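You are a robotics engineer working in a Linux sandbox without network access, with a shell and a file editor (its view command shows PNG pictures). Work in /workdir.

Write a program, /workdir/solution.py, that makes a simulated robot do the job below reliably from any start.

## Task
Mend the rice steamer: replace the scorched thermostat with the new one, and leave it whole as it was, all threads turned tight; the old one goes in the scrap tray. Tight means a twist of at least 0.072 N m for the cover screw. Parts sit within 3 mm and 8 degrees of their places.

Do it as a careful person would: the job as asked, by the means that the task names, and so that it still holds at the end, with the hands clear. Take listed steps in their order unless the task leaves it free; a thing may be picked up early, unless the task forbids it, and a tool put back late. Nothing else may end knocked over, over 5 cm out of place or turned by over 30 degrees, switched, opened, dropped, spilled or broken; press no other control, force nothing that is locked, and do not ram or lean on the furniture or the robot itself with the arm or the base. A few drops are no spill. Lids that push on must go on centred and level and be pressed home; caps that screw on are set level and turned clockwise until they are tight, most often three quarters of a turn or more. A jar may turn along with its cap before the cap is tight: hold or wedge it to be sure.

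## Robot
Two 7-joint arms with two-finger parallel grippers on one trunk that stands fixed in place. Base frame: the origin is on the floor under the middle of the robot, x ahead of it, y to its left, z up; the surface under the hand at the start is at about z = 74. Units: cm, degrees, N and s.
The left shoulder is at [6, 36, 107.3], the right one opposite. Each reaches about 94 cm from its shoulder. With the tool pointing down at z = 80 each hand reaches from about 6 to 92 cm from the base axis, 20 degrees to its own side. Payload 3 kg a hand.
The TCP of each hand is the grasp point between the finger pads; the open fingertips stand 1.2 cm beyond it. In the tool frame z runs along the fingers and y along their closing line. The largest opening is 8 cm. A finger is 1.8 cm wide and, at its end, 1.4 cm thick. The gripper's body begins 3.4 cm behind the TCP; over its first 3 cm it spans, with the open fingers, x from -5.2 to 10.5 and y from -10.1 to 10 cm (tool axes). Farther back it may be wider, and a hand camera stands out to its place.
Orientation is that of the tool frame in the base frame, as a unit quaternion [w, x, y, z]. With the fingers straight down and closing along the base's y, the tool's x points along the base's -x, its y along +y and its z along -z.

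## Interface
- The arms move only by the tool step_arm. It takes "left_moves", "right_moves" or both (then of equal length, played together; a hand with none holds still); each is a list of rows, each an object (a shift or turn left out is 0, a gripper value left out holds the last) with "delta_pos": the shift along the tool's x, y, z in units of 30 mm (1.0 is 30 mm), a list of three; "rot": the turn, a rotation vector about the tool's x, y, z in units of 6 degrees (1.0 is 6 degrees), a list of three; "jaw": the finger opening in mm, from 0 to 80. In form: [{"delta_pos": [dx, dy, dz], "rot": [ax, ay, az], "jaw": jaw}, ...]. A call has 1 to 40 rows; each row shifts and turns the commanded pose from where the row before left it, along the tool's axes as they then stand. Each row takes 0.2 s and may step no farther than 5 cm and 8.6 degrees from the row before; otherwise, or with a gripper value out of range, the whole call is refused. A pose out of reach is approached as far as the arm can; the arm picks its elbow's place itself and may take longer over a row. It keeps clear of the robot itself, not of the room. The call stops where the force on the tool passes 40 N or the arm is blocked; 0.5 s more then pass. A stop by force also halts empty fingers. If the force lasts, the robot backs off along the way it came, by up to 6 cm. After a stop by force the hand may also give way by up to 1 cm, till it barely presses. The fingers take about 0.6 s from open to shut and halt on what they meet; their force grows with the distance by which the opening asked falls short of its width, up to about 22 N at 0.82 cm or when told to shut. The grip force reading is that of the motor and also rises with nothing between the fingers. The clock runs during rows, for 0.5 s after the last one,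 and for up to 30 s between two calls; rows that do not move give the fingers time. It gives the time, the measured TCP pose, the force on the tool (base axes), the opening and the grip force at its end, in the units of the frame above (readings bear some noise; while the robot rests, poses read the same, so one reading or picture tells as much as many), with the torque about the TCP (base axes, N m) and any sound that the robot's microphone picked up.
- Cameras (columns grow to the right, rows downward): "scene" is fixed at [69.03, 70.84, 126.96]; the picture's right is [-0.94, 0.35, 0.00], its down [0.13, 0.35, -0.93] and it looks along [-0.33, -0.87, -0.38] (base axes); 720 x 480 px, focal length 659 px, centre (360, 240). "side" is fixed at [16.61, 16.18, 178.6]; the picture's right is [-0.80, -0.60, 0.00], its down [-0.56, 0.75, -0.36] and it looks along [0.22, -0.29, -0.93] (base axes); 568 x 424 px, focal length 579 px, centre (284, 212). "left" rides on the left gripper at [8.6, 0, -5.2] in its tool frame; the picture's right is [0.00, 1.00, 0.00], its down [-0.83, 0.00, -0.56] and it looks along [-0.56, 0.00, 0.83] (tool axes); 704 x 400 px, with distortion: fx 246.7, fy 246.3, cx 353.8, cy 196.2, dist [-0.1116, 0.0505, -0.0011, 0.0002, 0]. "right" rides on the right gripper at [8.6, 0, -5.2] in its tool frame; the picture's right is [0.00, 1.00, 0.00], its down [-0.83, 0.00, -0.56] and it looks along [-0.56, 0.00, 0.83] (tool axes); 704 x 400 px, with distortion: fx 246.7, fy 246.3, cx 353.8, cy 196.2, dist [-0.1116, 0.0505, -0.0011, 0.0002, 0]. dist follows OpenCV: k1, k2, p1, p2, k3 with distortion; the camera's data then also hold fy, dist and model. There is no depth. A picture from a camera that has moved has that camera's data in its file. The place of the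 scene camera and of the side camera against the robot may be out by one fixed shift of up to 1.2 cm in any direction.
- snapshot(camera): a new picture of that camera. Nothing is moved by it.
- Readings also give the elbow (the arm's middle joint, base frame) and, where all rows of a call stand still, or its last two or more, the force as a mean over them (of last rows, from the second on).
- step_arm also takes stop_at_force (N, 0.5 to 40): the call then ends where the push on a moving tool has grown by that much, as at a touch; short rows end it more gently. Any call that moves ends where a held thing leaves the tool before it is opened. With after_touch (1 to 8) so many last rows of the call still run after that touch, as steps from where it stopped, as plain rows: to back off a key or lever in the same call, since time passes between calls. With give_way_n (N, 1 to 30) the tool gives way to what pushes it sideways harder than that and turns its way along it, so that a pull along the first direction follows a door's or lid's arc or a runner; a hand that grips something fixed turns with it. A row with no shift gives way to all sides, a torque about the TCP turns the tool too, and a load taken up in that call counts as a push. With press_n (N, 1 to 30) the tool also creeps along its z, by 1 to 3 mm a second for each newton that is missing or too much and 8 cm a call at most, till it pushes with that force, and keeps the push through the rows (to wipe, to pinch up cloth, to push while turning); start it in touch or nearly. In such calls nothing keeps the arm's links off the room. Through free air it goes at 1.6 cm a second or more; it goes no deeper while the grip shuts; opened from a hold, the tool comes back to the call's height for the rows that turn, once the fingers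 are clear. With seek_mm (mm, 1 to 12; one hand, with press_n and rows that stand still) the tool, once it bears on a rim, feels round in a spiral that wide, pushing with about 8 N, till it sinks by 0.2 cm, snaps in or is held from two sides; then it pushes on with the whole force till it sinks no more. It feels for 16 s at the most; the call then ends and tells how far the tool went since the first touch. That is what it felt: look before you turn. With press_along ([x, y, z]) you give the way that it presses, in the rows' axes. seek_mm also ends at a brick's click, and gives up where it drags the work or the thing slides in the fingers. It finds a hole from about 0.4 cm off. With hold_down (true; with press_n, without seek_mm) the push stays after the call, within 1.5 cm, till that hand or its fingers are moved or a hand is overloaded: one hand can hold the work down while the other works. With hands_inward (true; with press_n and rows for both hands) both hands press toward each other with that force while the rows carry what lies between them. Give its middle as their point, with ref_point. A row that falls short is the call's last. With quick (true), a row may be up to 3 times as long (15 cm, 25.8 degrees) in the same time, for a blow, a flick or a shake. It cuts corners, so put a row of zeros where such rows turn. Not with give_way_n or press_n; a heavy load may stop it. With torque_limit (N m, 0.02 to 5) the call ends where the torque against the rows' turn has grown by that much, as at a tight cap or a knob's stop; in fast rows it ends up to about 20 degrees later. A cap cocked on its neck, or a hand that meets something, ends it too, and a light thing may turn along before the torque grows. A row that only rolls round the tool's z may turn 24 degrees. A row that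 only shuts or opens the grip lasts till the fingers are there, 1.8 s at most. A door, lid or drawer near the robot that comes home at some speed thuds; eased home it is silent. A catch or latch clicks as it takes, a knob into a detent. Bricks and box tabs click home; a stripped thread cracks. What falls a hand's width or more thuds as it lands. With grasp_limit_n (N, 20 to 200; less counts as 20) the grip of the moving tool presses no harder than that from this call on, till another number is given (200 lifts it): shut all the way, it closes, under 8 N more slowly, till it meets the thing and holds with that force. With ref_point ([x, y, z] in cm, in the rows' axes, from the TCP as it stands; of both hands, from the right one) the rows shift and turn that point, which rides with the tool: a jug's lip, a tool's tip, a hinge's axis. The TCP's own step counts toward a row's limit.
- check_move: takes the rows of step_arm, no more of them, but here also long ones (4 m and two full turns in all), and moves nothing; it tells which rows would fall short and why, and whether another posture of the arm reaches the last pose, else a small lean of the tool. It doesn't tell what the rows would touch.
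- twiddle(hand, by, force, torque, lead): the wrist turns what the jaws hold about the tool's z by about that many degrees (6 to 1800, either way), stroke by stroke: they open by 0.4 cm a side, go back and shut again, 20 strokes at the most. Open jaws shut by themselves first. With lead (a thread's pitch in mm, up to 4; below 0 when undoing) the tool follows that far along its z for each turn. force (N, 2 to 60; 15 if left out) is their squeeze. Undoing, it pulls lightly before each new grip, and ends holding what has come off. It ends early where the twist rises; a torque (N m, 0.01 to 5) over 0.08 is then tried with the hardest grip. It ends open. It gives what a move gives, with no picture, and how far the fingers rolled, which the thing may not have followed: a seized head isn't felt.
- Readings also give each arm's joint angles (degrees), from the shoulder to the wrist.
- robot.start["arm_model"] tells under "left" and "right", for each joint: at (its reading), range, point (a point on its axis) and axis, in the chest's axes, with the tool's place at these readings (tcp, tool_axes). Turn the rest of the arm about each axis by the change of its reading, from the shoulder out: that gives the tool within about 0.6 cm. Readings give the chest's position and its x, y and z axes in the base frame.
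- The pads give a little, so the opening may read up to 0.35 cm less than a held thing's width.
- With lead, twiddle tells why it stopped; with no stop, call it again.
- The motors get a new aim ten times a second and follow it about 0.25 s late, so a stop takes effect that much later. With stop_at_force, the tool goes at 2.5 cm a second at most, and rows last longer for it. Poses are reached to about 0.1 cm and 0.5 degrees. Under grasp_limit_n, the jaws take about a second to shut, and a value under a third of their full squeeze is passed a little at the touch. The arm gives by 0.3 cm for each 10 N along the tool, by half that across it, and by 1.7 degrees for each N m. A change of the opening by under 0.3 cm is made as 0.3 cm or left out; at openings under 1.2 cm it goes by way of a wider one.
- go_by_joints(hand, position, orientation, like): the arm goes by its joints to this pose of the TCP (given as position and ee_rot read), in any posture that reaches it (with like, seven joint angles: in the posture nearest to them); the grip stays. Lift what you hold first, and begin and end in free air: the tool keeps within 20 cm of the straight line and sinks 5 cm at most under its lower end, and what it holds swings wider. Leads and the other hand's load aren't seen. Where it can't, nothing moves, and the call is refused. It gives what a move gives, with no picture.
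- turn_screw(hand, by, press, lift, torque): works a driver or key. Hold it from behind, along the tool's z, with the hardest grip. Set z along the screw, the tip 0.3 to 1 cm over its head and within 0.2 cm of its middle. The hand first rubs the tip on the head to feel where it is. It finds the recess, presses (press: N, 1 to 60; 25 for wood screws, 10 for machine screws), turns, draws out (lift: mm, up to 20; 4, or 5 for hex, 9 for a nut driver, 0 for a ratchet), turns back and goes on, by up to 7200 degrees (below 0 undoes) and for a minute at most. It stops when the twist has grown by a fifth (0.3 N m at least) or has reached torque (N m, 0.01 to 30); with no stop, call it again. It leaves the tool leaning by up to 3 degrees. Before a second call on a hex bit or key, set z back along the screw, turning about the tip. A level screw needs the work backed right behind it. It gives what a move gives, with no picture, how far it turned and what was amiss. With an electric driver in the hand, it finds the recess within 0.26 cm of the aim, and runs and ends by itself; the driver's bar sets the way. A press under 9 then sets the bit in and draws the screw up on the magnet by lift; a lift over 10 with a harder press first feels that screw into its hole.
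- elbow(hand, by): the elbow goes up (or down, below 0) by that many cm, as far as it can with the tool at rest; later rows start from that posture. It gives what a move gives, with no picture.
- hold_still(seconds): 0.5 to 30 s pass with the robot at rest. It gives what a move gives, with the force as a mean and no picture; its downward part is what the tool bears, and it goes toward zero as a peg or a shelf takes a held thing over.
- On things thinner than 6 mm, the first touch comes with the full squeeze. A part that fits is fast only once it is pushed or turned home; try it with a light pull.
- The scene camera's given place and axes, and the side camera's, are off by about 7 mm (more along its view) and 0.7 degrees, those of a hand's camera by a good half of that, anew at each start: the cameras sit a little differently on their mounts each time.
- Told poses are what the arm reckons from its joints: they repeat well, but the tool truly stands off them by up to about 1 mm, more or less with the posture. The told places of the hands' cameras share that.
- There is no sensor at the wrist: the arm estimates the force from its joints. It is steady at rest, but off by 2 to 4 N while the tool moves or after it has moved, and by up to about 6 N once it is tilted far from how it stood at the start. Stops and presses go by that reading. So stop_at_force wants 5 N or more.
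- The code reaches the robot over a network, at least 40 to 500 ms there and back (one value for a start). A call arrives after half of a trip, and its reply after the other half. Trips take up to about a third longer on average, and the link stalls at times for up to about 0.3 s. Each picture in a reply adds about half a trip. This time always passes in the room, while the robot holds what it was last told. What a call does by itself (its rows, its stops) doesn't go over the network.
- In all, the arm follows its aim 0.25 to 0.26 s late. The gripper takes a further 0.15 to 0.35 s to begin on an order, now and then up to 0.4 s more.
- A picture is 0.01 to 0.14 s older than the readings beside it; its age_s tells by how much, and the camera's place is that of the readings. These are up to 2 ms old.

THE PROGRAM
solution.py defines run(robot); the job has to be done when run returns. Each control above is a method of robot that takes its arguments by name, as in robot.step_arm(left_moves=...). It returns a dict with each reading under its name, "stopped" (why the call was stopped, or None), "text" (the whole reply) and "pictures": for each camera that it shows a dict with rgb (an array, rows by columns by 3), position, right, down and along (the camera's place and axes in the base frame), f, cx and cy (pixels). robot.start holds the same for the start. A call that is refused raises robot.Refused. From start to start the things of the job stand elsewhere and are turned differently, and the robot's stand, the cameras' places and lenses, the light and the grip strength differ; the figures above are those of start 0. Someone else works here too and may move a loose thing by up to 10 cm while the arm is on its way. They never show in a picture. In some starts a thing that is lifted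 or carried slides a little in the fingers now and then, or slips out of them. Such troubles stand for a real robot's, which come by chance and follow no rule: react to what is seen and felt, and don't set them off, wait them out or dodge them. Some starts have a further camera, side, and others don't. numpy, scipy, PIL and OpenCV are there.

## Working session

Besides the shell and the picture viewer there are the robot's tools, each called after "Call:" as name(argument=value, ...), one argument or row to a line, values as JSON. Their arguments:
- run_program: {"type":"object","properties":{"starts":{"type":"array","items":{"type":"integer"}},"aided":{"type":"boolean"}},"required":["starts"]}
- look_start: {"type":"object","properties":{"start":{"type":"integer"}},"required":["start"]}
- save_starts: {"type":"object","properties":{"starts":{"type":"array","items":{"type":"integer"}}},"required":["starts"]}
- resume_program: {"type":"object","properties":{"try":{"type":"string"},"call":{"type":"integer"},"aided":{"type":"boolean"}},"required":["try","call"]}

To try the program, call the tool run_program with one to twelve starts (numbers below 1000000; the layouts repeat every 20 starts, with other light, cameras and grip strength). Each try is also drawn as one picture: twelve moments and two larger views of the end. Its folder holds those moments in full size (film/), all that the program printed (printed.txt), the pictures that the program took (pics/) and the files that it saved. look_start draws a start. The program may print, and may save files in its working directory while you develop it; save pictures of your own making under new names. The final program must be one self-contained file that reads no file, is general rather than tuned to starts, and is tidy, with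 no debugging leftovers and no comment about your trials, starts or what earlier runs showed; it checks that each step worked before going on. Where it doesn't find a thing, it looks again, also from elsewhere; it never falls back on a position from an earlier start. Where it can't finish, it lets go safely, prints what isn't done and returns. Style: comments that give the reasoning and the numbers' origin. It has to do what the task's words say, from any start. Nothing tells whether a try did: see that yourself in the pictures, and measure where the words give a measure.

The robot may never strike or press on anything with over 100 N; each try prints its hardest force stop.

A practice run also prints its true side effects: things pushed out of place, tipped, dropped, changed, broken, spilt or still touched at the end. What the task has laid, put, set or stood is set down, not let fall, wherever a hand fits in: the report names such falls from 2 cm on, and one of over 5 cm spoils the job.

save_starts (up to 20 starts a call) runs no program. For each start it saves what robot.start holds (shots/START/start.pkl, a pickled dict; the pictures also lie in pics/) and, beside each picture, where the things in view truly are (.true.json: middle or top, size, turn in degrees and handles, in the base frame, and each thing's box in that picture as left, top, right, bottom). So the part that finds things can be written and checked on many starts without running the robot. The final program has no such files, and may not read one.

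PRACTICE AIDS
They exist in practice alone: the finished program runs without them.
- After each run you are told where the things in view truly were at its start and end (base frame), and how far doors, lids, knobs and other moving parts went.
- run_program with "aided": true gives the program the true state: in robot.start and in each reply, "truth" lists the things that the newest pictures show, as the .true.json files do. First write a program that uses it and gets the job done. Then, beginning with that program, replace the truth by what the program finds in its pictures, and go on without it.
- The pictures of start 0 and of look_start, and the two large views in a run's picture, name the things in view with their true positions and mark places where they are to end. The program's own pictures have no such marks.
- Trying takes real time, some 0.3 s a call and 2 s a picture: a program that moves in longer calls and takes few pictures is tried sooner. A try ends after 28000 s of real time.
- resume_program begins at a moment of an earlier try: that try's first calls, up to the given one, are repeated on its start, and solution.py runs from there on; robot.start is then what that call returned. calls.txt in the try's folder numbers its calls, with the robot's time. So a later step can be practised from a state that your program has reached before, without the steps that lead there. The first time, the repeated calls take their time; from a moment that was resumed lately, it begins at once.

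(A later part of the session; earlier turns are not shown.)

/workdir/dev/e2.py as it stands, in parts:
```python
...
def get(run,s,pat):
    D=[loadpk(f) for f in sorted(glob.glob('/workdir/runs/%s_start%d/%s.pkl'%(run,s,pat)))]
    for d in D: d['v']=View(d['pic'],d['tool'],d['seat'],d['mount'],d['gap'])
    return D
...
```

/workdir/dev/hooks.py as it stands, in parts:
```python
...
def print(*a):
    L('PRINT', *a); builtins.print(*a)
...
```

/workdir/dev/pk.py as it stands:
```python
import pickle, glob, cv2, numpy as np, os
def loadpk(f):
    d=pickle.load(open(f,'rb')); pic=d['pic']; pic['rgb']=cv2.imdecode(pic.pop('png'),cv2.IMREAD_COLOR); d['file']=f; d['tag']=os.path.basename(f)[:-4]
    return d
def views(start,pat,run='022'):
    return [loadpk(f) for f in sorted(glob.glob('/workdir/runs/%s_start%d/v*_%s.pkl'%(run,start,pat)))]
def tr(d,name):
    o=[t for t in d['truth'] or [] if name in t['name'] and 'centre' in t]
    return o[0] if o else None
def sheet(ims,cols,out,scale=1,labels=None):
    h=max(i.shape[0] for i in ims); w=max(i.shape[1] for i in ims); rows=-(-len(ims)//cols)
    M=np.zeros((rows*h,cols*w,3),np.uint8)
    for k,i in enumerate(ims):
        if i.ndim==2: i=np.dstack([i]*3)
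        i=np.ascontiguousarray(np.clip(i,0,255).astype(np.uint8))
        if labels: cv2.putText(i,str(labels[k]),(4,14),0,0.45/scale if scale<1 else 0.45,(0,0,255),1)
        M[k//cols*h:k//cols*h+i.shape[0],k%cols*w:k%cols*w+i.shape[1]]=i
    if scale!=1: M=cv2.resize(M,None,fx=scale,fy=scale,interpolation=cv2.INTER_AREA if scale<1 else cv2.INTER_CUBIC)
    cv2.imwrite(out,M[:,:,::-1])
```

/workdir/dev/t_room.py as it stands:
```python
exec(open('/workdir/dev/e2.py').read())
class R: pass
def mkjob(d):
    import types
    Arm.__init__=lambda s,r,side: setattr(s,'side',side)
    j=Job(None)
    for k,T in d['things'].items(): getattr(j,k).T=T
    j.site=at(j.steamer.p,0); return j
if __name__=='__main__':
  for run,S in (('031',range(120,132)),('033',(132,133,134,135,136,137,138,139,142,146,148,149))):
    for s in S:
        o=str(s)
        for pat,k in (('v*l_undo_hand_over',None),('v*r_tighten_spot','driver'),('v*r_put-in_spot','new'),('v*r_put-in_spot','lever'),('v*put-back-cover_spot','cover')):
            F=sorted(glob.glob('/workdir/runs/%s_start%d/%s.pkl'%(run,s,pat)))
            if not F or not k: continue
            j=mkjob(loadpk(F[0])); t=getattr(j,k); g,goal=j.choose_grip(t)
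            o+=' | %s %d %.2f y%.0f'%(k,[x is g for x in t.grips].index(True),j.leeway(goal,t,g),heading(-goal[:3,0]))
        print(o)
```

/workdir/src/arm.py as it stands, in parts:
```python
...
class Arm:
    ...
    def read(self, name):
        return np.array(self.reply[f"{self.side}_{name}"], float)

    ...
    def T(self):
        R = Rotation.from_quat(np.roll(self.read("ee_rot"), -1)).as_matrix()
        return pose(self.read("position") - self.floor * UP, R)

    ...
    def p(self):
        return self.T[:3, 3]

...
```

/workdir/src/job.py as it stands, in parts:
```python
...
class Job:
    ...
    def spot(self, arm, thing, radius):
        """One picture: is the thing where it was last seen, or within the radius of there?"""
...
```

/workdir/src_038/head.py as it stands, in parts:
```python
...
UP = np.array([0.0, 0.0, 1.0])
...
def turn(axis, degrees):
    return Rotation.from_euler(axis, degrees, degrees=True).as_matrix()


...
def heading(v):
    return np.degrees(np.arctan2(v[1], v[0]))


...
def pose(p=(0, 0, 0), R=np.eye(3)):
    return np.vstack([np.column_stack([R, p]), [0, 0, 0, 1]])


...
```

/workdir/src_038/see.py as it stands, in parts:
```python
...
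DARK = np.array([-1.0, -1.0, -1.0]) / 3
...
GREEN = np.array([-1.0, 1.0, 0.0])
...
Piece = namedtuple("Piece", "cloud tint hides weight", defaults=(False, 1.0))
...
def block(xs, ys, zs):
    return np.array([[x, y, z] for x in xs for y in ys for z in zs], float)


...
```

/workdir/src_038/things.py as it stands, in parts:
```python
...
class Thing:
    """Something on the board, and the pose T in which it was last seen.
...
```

View /workdir/pics/m2.png

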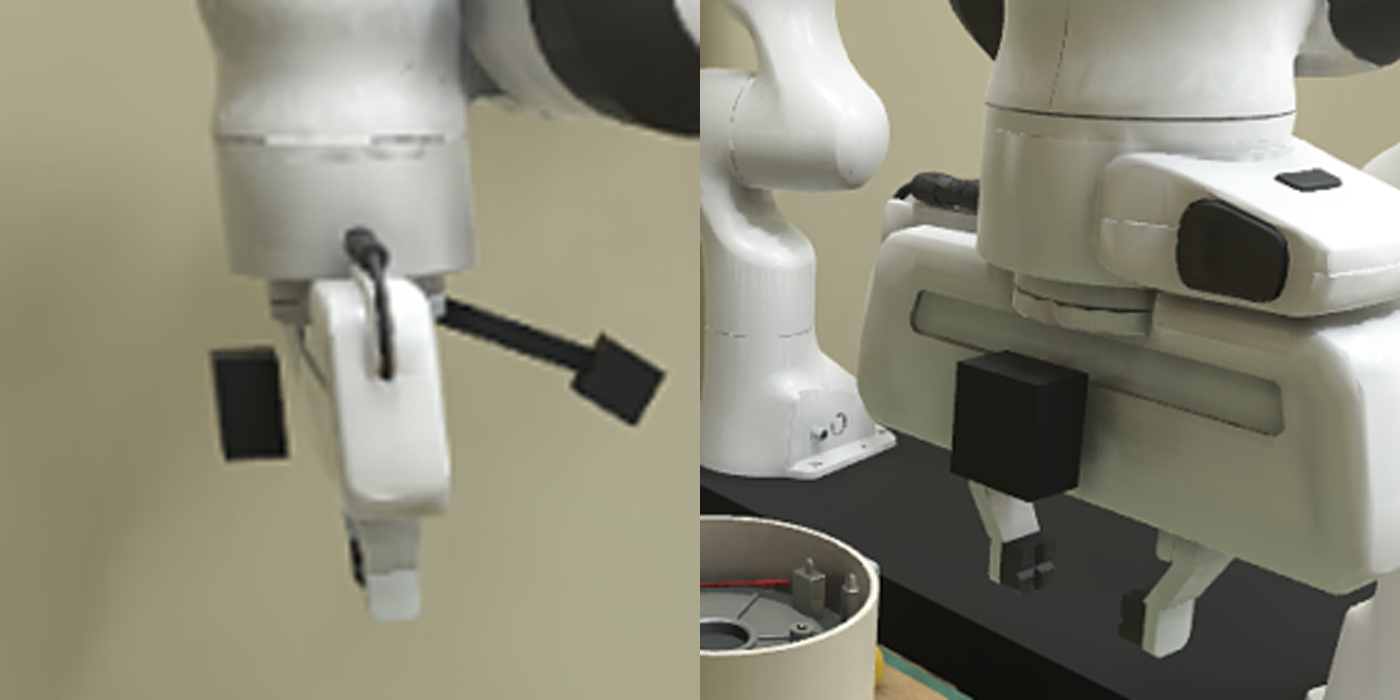

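```bash
cd /workdir && cat > dev/t_leaf.py <<'E'
exec(open('/workdir/dev/e2.py').read())
ims=[];lab=[]
for s in (146,160,162,165):
    D=get('040',s,'v*_r_calibrate_calibrate')[:2]+get('040',s,'v*_r_survey_spot')[:1]+get('040',s,'v*_r_put-in_spot')[:1]
    for d in D:
        ims.append(d['v'].rgb); lab.append(d['tag'])
sheet(ims,4,'/workdir/pics/m.png',0.55,lab)
E
python3 dev/t_leaf.py
```

```text
(no output)
```

View /workdir/pics/m.png

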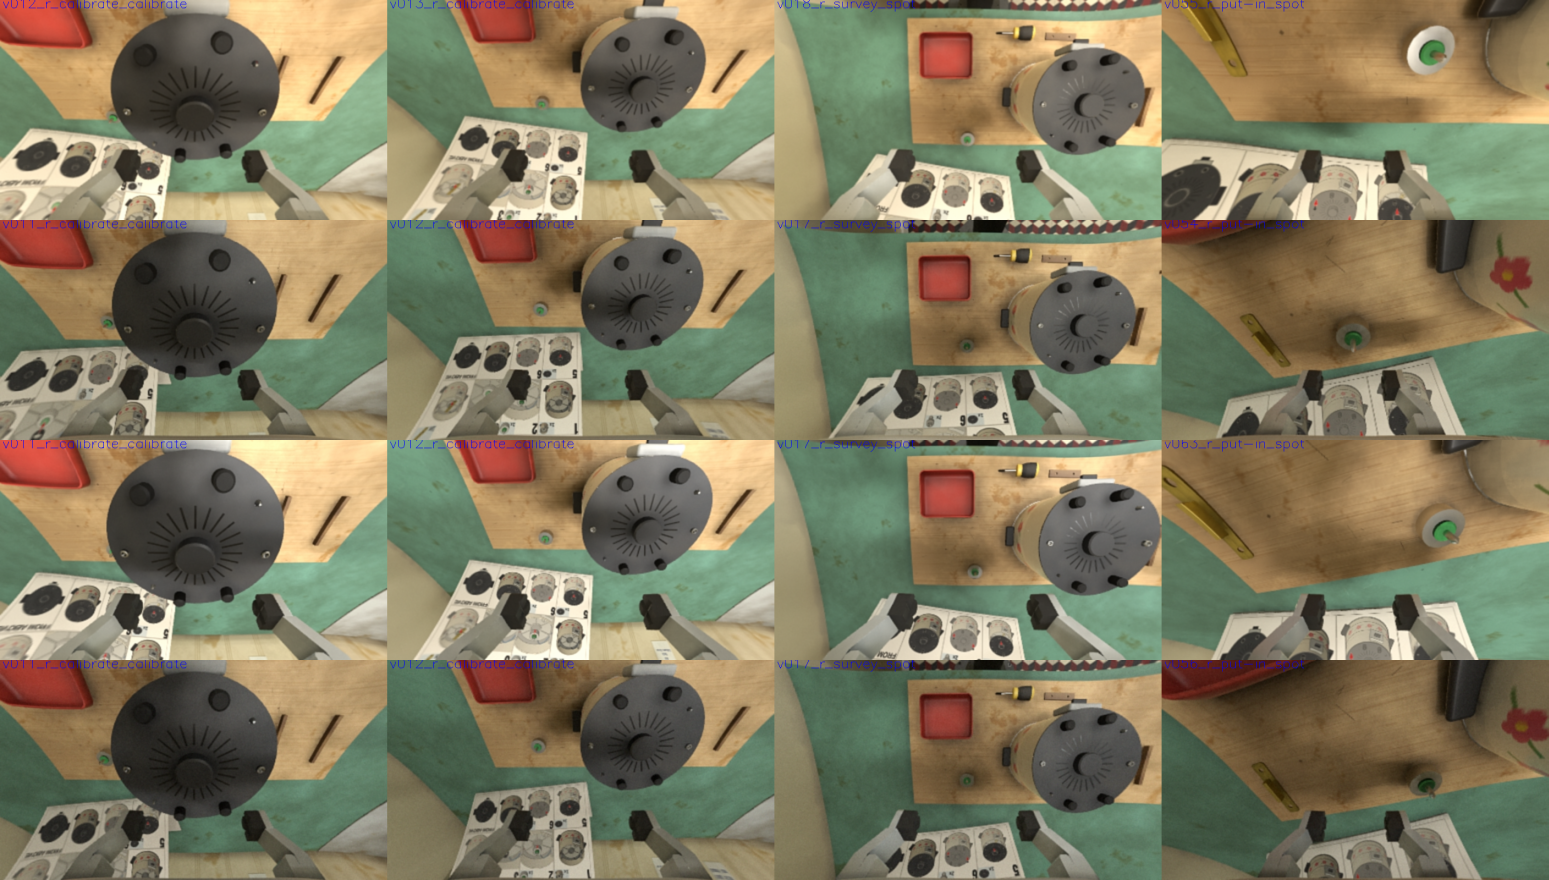

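```bash
cd /workdir && cat > dev/t_leaf.py <<'E'
exec(open('/workdir/dev/t_room.py').read().split("if __name__")[0])
import time
LEAFLET=[Piece(block((0.0,),(-21,21),(0.0,7.0))@turn('y',-27)-1.2*UP,-GREEN-DARK)]
for run in ('031','033','040'):
  for f in sorted(glob.glob('/workdir/runs/%s_start*'%run)):
    s=int(f.split('start')[1]); d=get(run,s,'v*_r_survey_spot')[0]; j=mkjob(d)
    t=Thing('leaflet',LEAFLET,360,0.3); t.T=pose(j.site+(20,-26,0))
    j.right.look=lambda: d['v']; j.right.load=None
    Q=[]; _f=fit
    def fit2(*a):
        o=_f(*a); Q.append(round(float(o[1]),2)); return o
    fit=fit2; t0=time.time(); ok=j.spot(j.right,t,12); fit=_f
    L=tr(d,'leaflet'); e=''
    if L: a=np.radians(L['yaw']+90); e=(t.p[:2]-(np.array(L['centre'][:2])-9.65*np.array([np.cos(a),np.sin(a)]))),round(heading(t.T[:3,0])-L['yaw']-90,1)
    print(s,ok,(t.p-j.site)[:2],e,sorted(Q)[::-1][:6],'%.1f'%(time.time()-t0))
E
python3 dev/t_leaf.py
```

```text
120 True [ 17.95 -30.47] (array([0.25, 0.14]), np.float64(-0.5)) [0.56, 0.42, 0.42, 0.41, 0.4, 0.38] 0.6
121 True [ 21.3  -24.81] (array([0.34, 0.17]), np.float64(0.0)) [0.54, 0.54, 0.47, 0.44, 0.44, 0.39] 0.5
122 True [ 22.58 -26.29] (array([ 0.17, -0.27]), np.float64(0.3)) [0.53, 0.53, 0.42, 0.42, 0.41, 0.38] 0.5
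123 True [ 18.27 -26.92] (array([ 0.18, -0.22]), np.float64(0.2)) [0.52, 0.46, 0.42, 0.41, 0.41, 0.39] 0.5
124 True [ 14.62 -15.97] (array([-1.87,  9.1 ]), np.float64(181.8)) [0.42, 0.42, 0.42, 0.41, 0.38, 0.35] 0.5
125 True [ 23.58 -28.3 ] (array([ 0.33, -0.02]), np.float64(0.1)) [0.56, 0.42, 0.42, 0.41, 0.39, 0.37] 0.5
126 True [ 21.91 -27.59] (array([ 0.28, -0.08]), np.float64(-0.6)) [0.53, 0.52, 0.44, 0.4, 0.4, 0.35] 0.5
127 True [ 21.88 -28.31] (array([0.38, 0.08]), np.float64(-0.1)) [0.56, 0.5, 0.42, 0.42, 0.42, 0.4] 0.4
128 True [ 22.88 -27.25] (array([0.17, 0.04]), np.float64(-0.1)) [0.57, 0.57, 0.46, 0.42, 0.42, 0.42] 0.5
129 True [ 21.51 -24.47] (array([-0.51, -3.37]), np.float64(179.2)) [0.51, 0.5, 0.49, 0.49, 0.4, 0.37] 0.5
130 True [ 18.54 -25.84] (array([-0.2 , -4.24]), np.float64(-0.1)) [0.42, 0.42, 0.42, 0.42, 0.4, 0.37] 0.4
131 True [ 17.68 -29.85] (array([0.14, 0.05]), np.float64(0.0)) [0.55, 0.55, 0.54, 0.47, 0.46, 0.45] 0.5
132 True [ 18.16 -26.86] (array([0.24, 0.1 ]), np.float64(-0.5)) [0.52, 0.52, 0.48, 0.42, 0.42, 0.41] 0.4
133 True [ 19.82 -29.76] (array([0.24, 0.19]), np.float64(-0.3)) [0.54, 0.45, 0.39, 0.39, 0.38, 0.37] 0.4
134 True [ 20.84 -21.26] (array([0.13, 2.1 ]), np.float64(0.3)) [0.52, 0.51, 0.51, 0.51, 0.5, 0.47] 0.4
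135 True [ 22.96 -26.97] (array([ 0.41, -0.18]), np.float64(0.1)) [0.53, 0.53, 0.41, 0.41, 0.41, 0.41] 0.5
136 True [ 20.27 -24.47] (array([ 0.19, -0.33]), np.float64(0.1)) [0.53, 0.52, 0.52, 0.47, 0.45, 0.45] 0.4
137 True [ 17.31 -28.58] (array([0.45, 0.05]), np.float64(0.0)) [0.51, 0.51, 0.43, 0.41, 0.4, 0.36] 0.5
138 True [ 19.02 -15.18] (array([-2.33, 10.01]), np.float64(0.3)) [0.47, 0.45, 0.43, 0.42, 0.41, 0.4] 0.5
139 True [ 23.35 -18.4 ] (array([0.56, 3.8 ]), np.float64(-0.7)) [0.51, 0.51, 0.49, 0.49, 0.46, 0.46] 0.5
142 True [ 22.71 -25.82] (array([ 0.54, -0.07]), np.float64(0.3)) [0.55, 0.55, 0.45, 0.42, 0.37, 0.36] 0.5
146 True [ 21.92 -27.49] (array([0.1 , 0.05]), np.float64(-0.5)) [0.51, 0.51, 0.47, 0.42, 0.36, 0.32] 0.5
148 True [ 22.88 -27.2 ] (array([0.2, 0.3]), np.float64(-0.1)) [0.54, 0.46, 0.45, 0.45, 0.45, 0.42] 0.5
149 True [ 22.54 -20.77] (array([0.32, 0.13]), np.float64(-0.4)) [0.53, 0.53, 0.5, 0.49, 0.49, 0.39] 0.5
146 True [ 21.91 -27.64] (array([ 0.09, -0.09]), np.float64(-0.5)) [0.54, 0.5, 0.43, 0.39, 0.39, 0.35] 0.5
152 True [ 18.14 -26.75] (array([0.12, 0.13]), np.float64(-0.6)) [0.51, 0.51, 0.5, 0.41, 0.41, 0.41] 0.5
153 True [ 19.84 -29.75] (array([ 0.17, -0.04]), np.float64(-0.3)) [0.56, 0.46, 0.43, 0.43, 0.42, 0.38] 0.4
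155 True [ 22.91 -26.74] (array([0.36, 0.06]), np.float64(-0.1)) [0.53, 0.52, 0.42, 0.42, 0.41, 0.4] 0.5
157 True [ 17.44 -25.72] (array([0.42, 2.64]), np.float64(-0.0)) [0.51, 0.47, 0.46, 0.44, 0.44, 0.43] 0.4
159 True [ 23.39 -19.35] (array([0.42, 2.99]), np.float64(0.1)) [0.52, 0.51, 0.51, 0.5, 0.46, 0.46] 0.5
160 True [ 14.58 -15.99] (array([-3.15, 14.58]), np.float64(175.9)) [0.42, 0.42, 0.42, 0.4, 0.36, 0.34] 0.5
161 True [ 21.24 -25.24] (array([ 0.15, -0.29]), np.float64(-0.0)) [0.56, 0.56, 0.56, 0.52, 0.51, 0.5] 0.5
162 True [ 22.64 -25.86] (array([ 0.47, -0.09]), np.float64(0.2)) [0.56, 0.54, 0.43, 0.43, 0.42, 0.4] 0.6
163 True [ 18.37 -25.91] (array([0.41, 0.91]), np.float64(0.1)) [0.5, 0.47, 0.47, 0.43, 0.42, 0.41] 0.4
164 True [ 16.78 -25.44] (array([ 0.21, -0.27]), np.float64(0.0)) [0.63, 0.41, 0.41, 0.41, 0.39, 0.37] 0.5
165 True [ 23.67 -28.28] (array([0.42, 0.11]), np.float64(0.1)) [0.54, 0.53, 0.42, 0.42, 0.42, 0.39] 0.5
```

```bash
cd /workdir && sed -i "s/-GREEN-DARK)/np.array([0,-0.5,1.5]))/; s/LEAFLET,360,0.3/LEAFLET,60,0.3/; s/('031','033','040')/('029','031','033','038','040')/" dev/t_leaf.py && sed -i "s/print(s,ok,.*/if not L or abs(e[0][0])>0.6 or abs(e[1])>1 or max(Q)<0.5: print(s,ok,(t.p-j.site)[:2],e,sorted(Q)[::-1][:6])/; s/d=get(run,s,'v\*_r_survey_spot')\[0\]; j/D=get(run,s,'v*_r_survey_spot')\n    if not D: continue\n    d=D[0]; j/" dev/t_leaf.py && python3 dev/t_leaf.py
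```

```text
104 False [ 20. -26.] (array([ 3.52, -0.96]), np.float64(2.0)) [0.24, 0.24, 0.22, 0.19, 0.18, 0.18]
105 False [ 20. -26.] (array([-3.26,  2.38]), np.float64(-8.0)) [0.25, 0.25, 0.22, 0.21, 0.2, 0.18]
107 True [ 21.83 -25.96] (array([0.22, 2.33]), np.float64(-0.2)) [0.49, 0.13, 0.12, 0.12, 0.11, 0.1]
111 False [ 20. -26.] (array([2.38, 3.83]), np.float64(-4.0)) [0.18, 0.17, 0.16, 0.16, 0.15, 0.14]
114 True [ 21.38 -26.  ] (array([ 0.5, -2.8]), np.float64(0.3)) [0.45, 0.2, 0.18, 0.16, 0.16, 0.14]
115 False [ 20. -26.] (array([-2.58,  0.81]), np.float64(12.0)) [0.15, 0.15, 0.13, 0.11, 0.11, 0.11]
116 True [ 20.16 -24.62] (array([ 0.  , -0.46]), np.float64(1.5)) [0.32, 0.32, 0.3, 0.29, 0.29, 0.27]
117 True [ 17.73 -22.58] (array([0.61, 6.  ]), np.float64(-0.1)) [0.48, 0.27, 0.18, 0.14, 0.14, 0.14]
118 False [ 20. -26.] (array([-1.15, -0.95]), np.float64(-14.0)) [0.2, 0.19, 0.16, 0.16, 0.16, 0.14]
119 False [ 20. -26.] (array([-3.02, -3.7 ]), np.float64(0.0)) [0.12, 0.12, 0.12, 0.11, 0.11, 0.11]
120 False [ 20. -26.] (array([2.29, 4.61]), np.float64(-4.0)) [0.24, 0.17, 0.17, 0.16, 0.15, 0.13]
122 False [ 20. -26.] (array([-2.41,  0.02]), np.float64(9.0)) [0.3, 0.29, 0.29, 0.28, 0.23, 0.21]
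123 True [ 18.37 -25.85] (array([0.27, 0.84]), np.float64(0.3)) [0.47, 0.25, 0.24, 0.22, 0.21, 0.2]
124 True [ 15.92 -26.25] (array([-0.57, -1.19]), np.float64(4.9)) [0.31, 0.31, 0.24, 0.23, 0.22, 0.21]
125 False [ 20. -26.] (array([-3.25,  2.28]), np.float64(-8.0)) [0.28, 0.26, 0.26, 0.25, 0.22, 0.21]
126 False [ 20. -26.] (array([-1.64,  1.51]), np.float64(9.0)) [0.21, 0.21, 0.21, 0.2, 0.19, 0.19]
127 True [ 21.81 -25.96] (array([0.3 , 2.42]), np.float64(-0.2)) [0.49, 0.18, 0.17, 0.16, 0.16, 0.15]
129 False [ 20. -26.] (array([-2.02, -4.91]), np.float64(15.0)) [0.14, 0.13, 0.13, 0.12, 0.12, 0.12]
130 True [ 18.54 -25.84] (array([-0.2 , -4.24]), np.float64(-0.1)) [0.43, 0.28, 0.28, 0.24, 0.23, 0.22]
131 False [ 20. -26.] (array([2.47, 3.9 ]), np.float64(-4.0)) [0.19, 0.16, 0.16, 0.15, 0.15, 0.14]
132 True [ 18.35 -25.11] (array([0.43, 1.85]), np.float64(-0.5)) [0.46, 0.27, 0.23, 0.22, 0.2, 0.2]
133 True [ 19.4  -26.07] (array([-0.18,  3.88]), np.float64(-0.4)) [0.47, 0.19, 0.18, 0.18, 0.18, 0.15]
134 True [ 21.3  -26.11] (array([ 0.58, -2.74]), np.float64(0.2)) [0.47, 0.13, 0.12, 0.12, 0.11, 0.09]
135 False [ 20. -26.] (array([-2.55,  0.8 ]), np.float64(12.0)) [0.25, 0.25, 0.24, 0.24, 0.24, 0.22]
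137 False [ 20. -26.] (array([3.14, 2.63]), np.float64(4.0)) [0.27, 0.24, 0.2, 0.17, 0.16, 0.15]
139 False [ 20. -26.] (array([-2.79, -3.8 ]), np.float64(0.0)) [0.13, 0.13, 0.13, 0.12, 0.12, 0.12]
142 False [ 20. -26.] (array([-2.17, -0.25]), np.float64(9.0)) [0.2, 0.18, 0.17, 0.17, 0.17, 0.17]
146 False [ 20. -26.] (array([-1.83,  1.54]), np.float64(9.0)) [0.26, 0.2, 0.2, 0.19, 0.18, 0.16]
149 False [ 20. -26.] (array([-2.21, -5.09]), np.float64(15.0)) [0.24, 0.23, 0.22, 0.21, 0.19, 0.17]
146 False [ 20. -26.] (array([-1.82,  1.54]), np.float64(9.0)) [0.25, 0.24, 0.19, 0.19, 0.17, 0.16]
148 False [ 20. -26.] (array([-2.7 ,  1.51]), np.float64(0.0)) [0.23, 0.19, 0.15, 0.15, 0.14, 0.14]
151 False [ 20. -26.] (array([2.34, 3.87]), np.float64(-4.0)) [0.18, 0.16, 0.15, 0.15, 0.14, 0.12]
152 True [ 18.23 -26.03] (array([0.22, 0.85]), np.float64(-0.6)) [0.42, 0.23, 0.21, 0.21, 0.18, 0.17]
153 True [ 19.52 -26.06] (array([-0.16,  3.65]), np.float64(-0.3)) [0.45, 0.14, 0.13, 0.13, 0.13, 0.13]
154 True [ 21.4  -25.87] (array([ 0.71, -2.6 ]), np.float64(0.3)) [0.52, 0.21, 0.2, 0.2, 0.19, 0.19]
155 False [ 20. -26.] (array([-2.57,  0.81]), np.float64(12.0)) [0.19, 0.19, 0.19, 0.18, 0.18, 0.17]
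157 False [ 20. -26.] (array([2.97, 2.36]), np.float64(4.0)) [0.22, 0.22, 0.16, 0.15, 0.15, 0.15]
158 False [ 20. -26.] (array([-1.28, -1.  ]), np.float64(-14.0)) [0.26, 0.22, 0.21, 0.21, 0.16, 0.14]
159 False [ 20. -26.] (array([-2.96, -3.66]), np.float64(0.0)) [0.26, 0.16, 0.16, 0.15, 0.14, 0.13]
146 False [ 20. -26.] (array([-1.81,  1.55]), np.float64(9.0)) [0.29, 0.28, 0.17, 0.15, 0.15, 0.15]
152 True [ 18.24 -26.01] (array([0.23, 0.87]), np.float64(-0.5)) [0.43, 0.23, 0.21, 0.2, 0.17, 0.17]
153 True [ 19.42 -26.07] (array([-0.25,  3.64]), np.float64(-0.3)) [0.47, 0.14, 0.12, 0.11, 0.11, 0.09]
155 False [ 20. -26.] (array([-2.55,  0.81]), np.float64(12.0)) [0.2, 0.2, 0.2, 0.19, 0.19, 0.18]
157 True [ 17.48 -25.31] (array([0.46, 3.05]), np.float64(-0.0)) [0.47, 0.28, 0.16, 0.16, 0.15, 0.14]
159 False [ 20. -26.] (array([-2.96, -3.66]), np.float64(0.0)) [0.19, 0.18, 0.18, 0.18, 0.15, 0.15]
160 True [ 14.93 -20.78] (array([-2.8 ,  9.79]), np.float64(-4.0)) [0.34, 0.32, 0.32, 0.3, 0.3, 0.3]
162 False [ 20. -26.] (array([-2.17, -0.23]), np.float64(9.0)) [0.29, 0.22, 0.21, 0.21, 0.19, 0.19]
163 True [ 18.38 -25.93] (array([0.42, 0.89]), np.float64(0.1)) [0.47, 0.23, 0.18, 0.16, 0.16, 0.16]
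164 True [ 15.96 -26.33] (array([-0.61, -1.16]), np.float64(5.2)) [0.32, 0.3, 0.24, 0.23, 0.21, 0.2]
165 False [ 20. -26.] (array([-3.25,  2.4 ]), np.float64(-8.0)) [0.17, 0.17, 0.16, 0.14, 0.14, 0.14]
```

```bash
cd /workdir && ls && wc -l src/*.py && cat src/things.py
```

```text
build.sh
dev
pics
runs
shots
solution.py
src
src_033
src_038
start0
  194 src/arm.py
   95 src/head.py
  598 src/job.py
  227 src/see.py
  111 src/things.py
 1225 total


# ---------------------------------------------------------------- the things
# Sizes were taken off pictures. Each thing has its own axes, with z up as it rests.
def rounded(half_x, half_y, corner, heights):
    return np.vstack([drum(corner, heights, x * (half_x - corner), y * (half_y - corner), 16)
                      for x in (-1, 1) for y in (-1, 1)])


def barrel(stations, radii, squareness=2.0):
    """A body along x whose cross-section is a circle, or a rounded square."""
    a = np.arange(32) * np.pi / 16
    section = np.column_stack([np.cos(a), np.sin(a)])
    section /= norm(section, squareness, axis=1, keepdims=True)
    return np.vstack([np.column_stack([np.full(32, x), r * section]) for x, r in zip(stations, radii)])


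# Open steamer: origin in the middle of its rim, the lever's pivot post toward -x. The pieces are
# the rim, the heating plate, the screw posts with their holes, and the guide pins.
RIM = 14.6
SCREWS = np.array([[0.0, 7.6, 0.0], [0.0, -7.6, 0.0]])
STEAMER = [Piece(drum(8.78, 0.0, sides=96), DARK),
           Piece(drum(9.22, 0.0, sides=96), -DARK, False, 0.3),
           Piece(drum(6.62, -4.1, sides=96), -DARK, False, 0.3),
           *(Piece(drum(0.65, 0.0, x, y), -DARK, False, 3.0) for x, y, _ in SCREWS),
           *(Piece(drum(0.22, 0.0, x, y), DARK, False, 2.0) for x, y, _ in SCREWS),
           *(Piece(drum(0.5, -0.05, -s, s), -DARK, False, 2.0) for s in (5.4, -5.4))]

# Cover: origin in the middle of its top face. Disc, knob, vent slots and feet.
KNOB = 1.5
COVER = [Piece(drum(9.2, (0.0, -0.3), sides=96), DARK),
         Piece(drum(2.05, (0.0, KNOB)), UNSEEN, True),
         *(Piece(block((3.0, 4.9), (0.0,), (0.0,)) @ turn("z", a), STREAK) for a in range(0, 360, 15)),
         *(Piece(drum((0.8, 0.78), (0.0, 1.32), s * x, s * y), DARK, True, 0.5)
           for x, y in ((-7.2, 2.02), (-6.22, -4.2)) for s in (1, -1))]

# Lever: origin in the middle of its underside, the hole for the thermostat's stem toward +x.
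LEVER = [Piece(rounded(4.71, 0.9, 0.4, (0.0, 0.23)), YELLOW),
         Piece(block((-2.25, 1.4), (-0.27, 0.27), (0.2, 1.2)), UNSEEN, True),
         *(Piece(drum(0.26, 0.1, x), -YELLOW, False, 2.0) for x in (-3.68, 3.3))]

# Thermostats and spring: origin in the middle of the underside. The new thermostat mirrors what
# is round it, but for its flat top, which is greyer than wood, and its green collar.
STEM = Piece(drum(0.28, (2.2, 3.9)), UNSEEN, True)
NEW = [Piece(drum(1.9, 1.8), -1.3 * YELLOW, False, 0.5), Piece(drum(0.97, (1.8, 2.1)), LEAF, True), STEM]
OLD = [Piece(drum(1.9, (0.8, 1.8)), DARK), Piece(drum(0.97, (1.8, 2.1)), GREEN, True, 0.5), STEM]
SPRING = [Piece(drum(1.15, (0.05, 1.15)), STEEL)]

# Driver: origin at the tip, which points along +x. Butt, grip, collar, shaft and blackened tip.
DRIVER = [Piece(barrel((-9.49, -9.29, -9.01, -8.56), (0.4, 1.09, 1.47, 1.6), 2.65), YELLOW, True),
          Piece(barrel((-8.56, -7.3, -6.34, -5.4), (1.6, 1.62, 1.54, 1.25), 2.65), DARK, True),
          Piece(barrel((-5.4, -4.48, -4.35), (1.25, 1.3, 1.23), 2.65), YELLOW, True),
          Piece(barrel((-4.35, -1.52), (0.27, 0.27)), UNSEEN, True),
          Piece(barrel((-1.52, -0.38, 0.0), (0.27, 0.27, 0.08)), DARK, True, 2.0)]

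# The scrap tray, and the two battens that keep the cover's captive screws off the board.
TRAY = [Piece(rounded(6.5, 5.5, 1.2, (0.0, 2.8)), -GREEN)]
BATTENS = [Piece(block((-5.5, 5.5), (y - 0.45, y + 0.45), (0.0, 0.9)), 2 * DARK) for y in (-5.5, 5.5)]

# The tops of what a hand must keep clear of: the steamer's body, switch panel and handles, and
# the tray's walls.
BULK = [drum(9.3, 1.8), block((-11.4, -8.0), (-3.6, 3.6), (0.0,)), block((-2.8, 2.8), (-11.3, 11.3), (-9.0,))]
WALLS = [block(s * np.array(xs), s * np.array(ys), (2.8,)) for s in (1, -1)
         for xs, ys in (((6.1, 6.5), (-5.5, 5.5)), ((-6.5, 6.5), (5.1, 5.5)))]

# A grip: the tool's pose in the thing's axes, the steps in which it may be turned about the
# thing's z, the opening on the way in, the thing's width, and the opening to ask for.
# Fingertips reach 1.2 cm past the TCP; the heights keep them just off what lies below.
Grip = namedtuple("Grip", "tool step jaw width ask", defaults=(0.0,))
ROUND = 15
BY_KNOB = Grip(pose((0, 0, 1.4), DOWN), ROUND, 5.6, 3.93)
BY_RIB = Grip(pose((-0.2, 0, 1.55), DOWN), 180, 1.6, 0.53)
BY_COILS = Grip(pose((0, 0, 1.37), DOWN), ROUND, 4.2, 2.36, 1.9)
BY_RIB_ENDS = Grip(pose((-0.42, 0, 1.55), down(90)), 180, 5.0, 3.62)
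BY_BODY = Grip(pose((0, 0, 2.38), DOWN), ROUND, 4.8, 3.68)
BY_FOOT = Grip(pose((0, 0, 1.8), DOWN), ROUND, 4.8, 3.68)
BY_SHAFT = Grip(pose((-1.85, 0, 0.44), turn("x", 180)), 360, 2.6, 0.53)
BY_HANDLE = Grip(pose((-7.4, 0, 0), turn("x", -90) @ turn("y", 90)), 360, 5.0, 3.1)


def leaning(grip, angle):
    """The grip with the hand leant toward its camera. At 20 degrees the camera just clears the
    board, and the wrist is 2 cm farther from a wall. The fingertips' corners keep their height."""
    tips = (1.2 - 0.9 * np.sin(np.radians(angle))) * UP
    return grip._replace(tool=grip.tool @ pose(tips, turn("y", -angle)) @ pose(-1.2 * UP))


LEVER_GRIPS = [leaning(grip, angle) for angle in (0, 10, 20) for grip in (BY_RIB, BY_RIB_ENDS)]
SPRING_GRIPS = [leaning(BY_COILS, angle) for angle in (0, 10, 20)]
THERMOSTAT_GRIPS = [BY_BODY, leaning(BY_FOOT, 10), leaning(BY_FOOT, 20)]


class Thing:
    """Something on the board, and the pose T in which it was last seen.

    period: the turn after which it looks the same. sure: the share of its outline that must lie
    on edges for it to count as found. grips: its usual grip, then those for tight places.
    rest: how it lies on the board. seat: its pose in the steamer."""

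    def __init__(self, name, shape, period, sure, grips=(), rest=pose(), seat=None):
        self.name, self.shape, self.period, self.sure = name, shape, period, sure
        self.grips, self.rest, self.seat = grips, rest, seat
        self.T = None

    @property
    def p(self):
        return self.T[:3, 3]

    @property
    def cloud(self):
        return np.vstack([piece.cloud for piece in self.shape])
```

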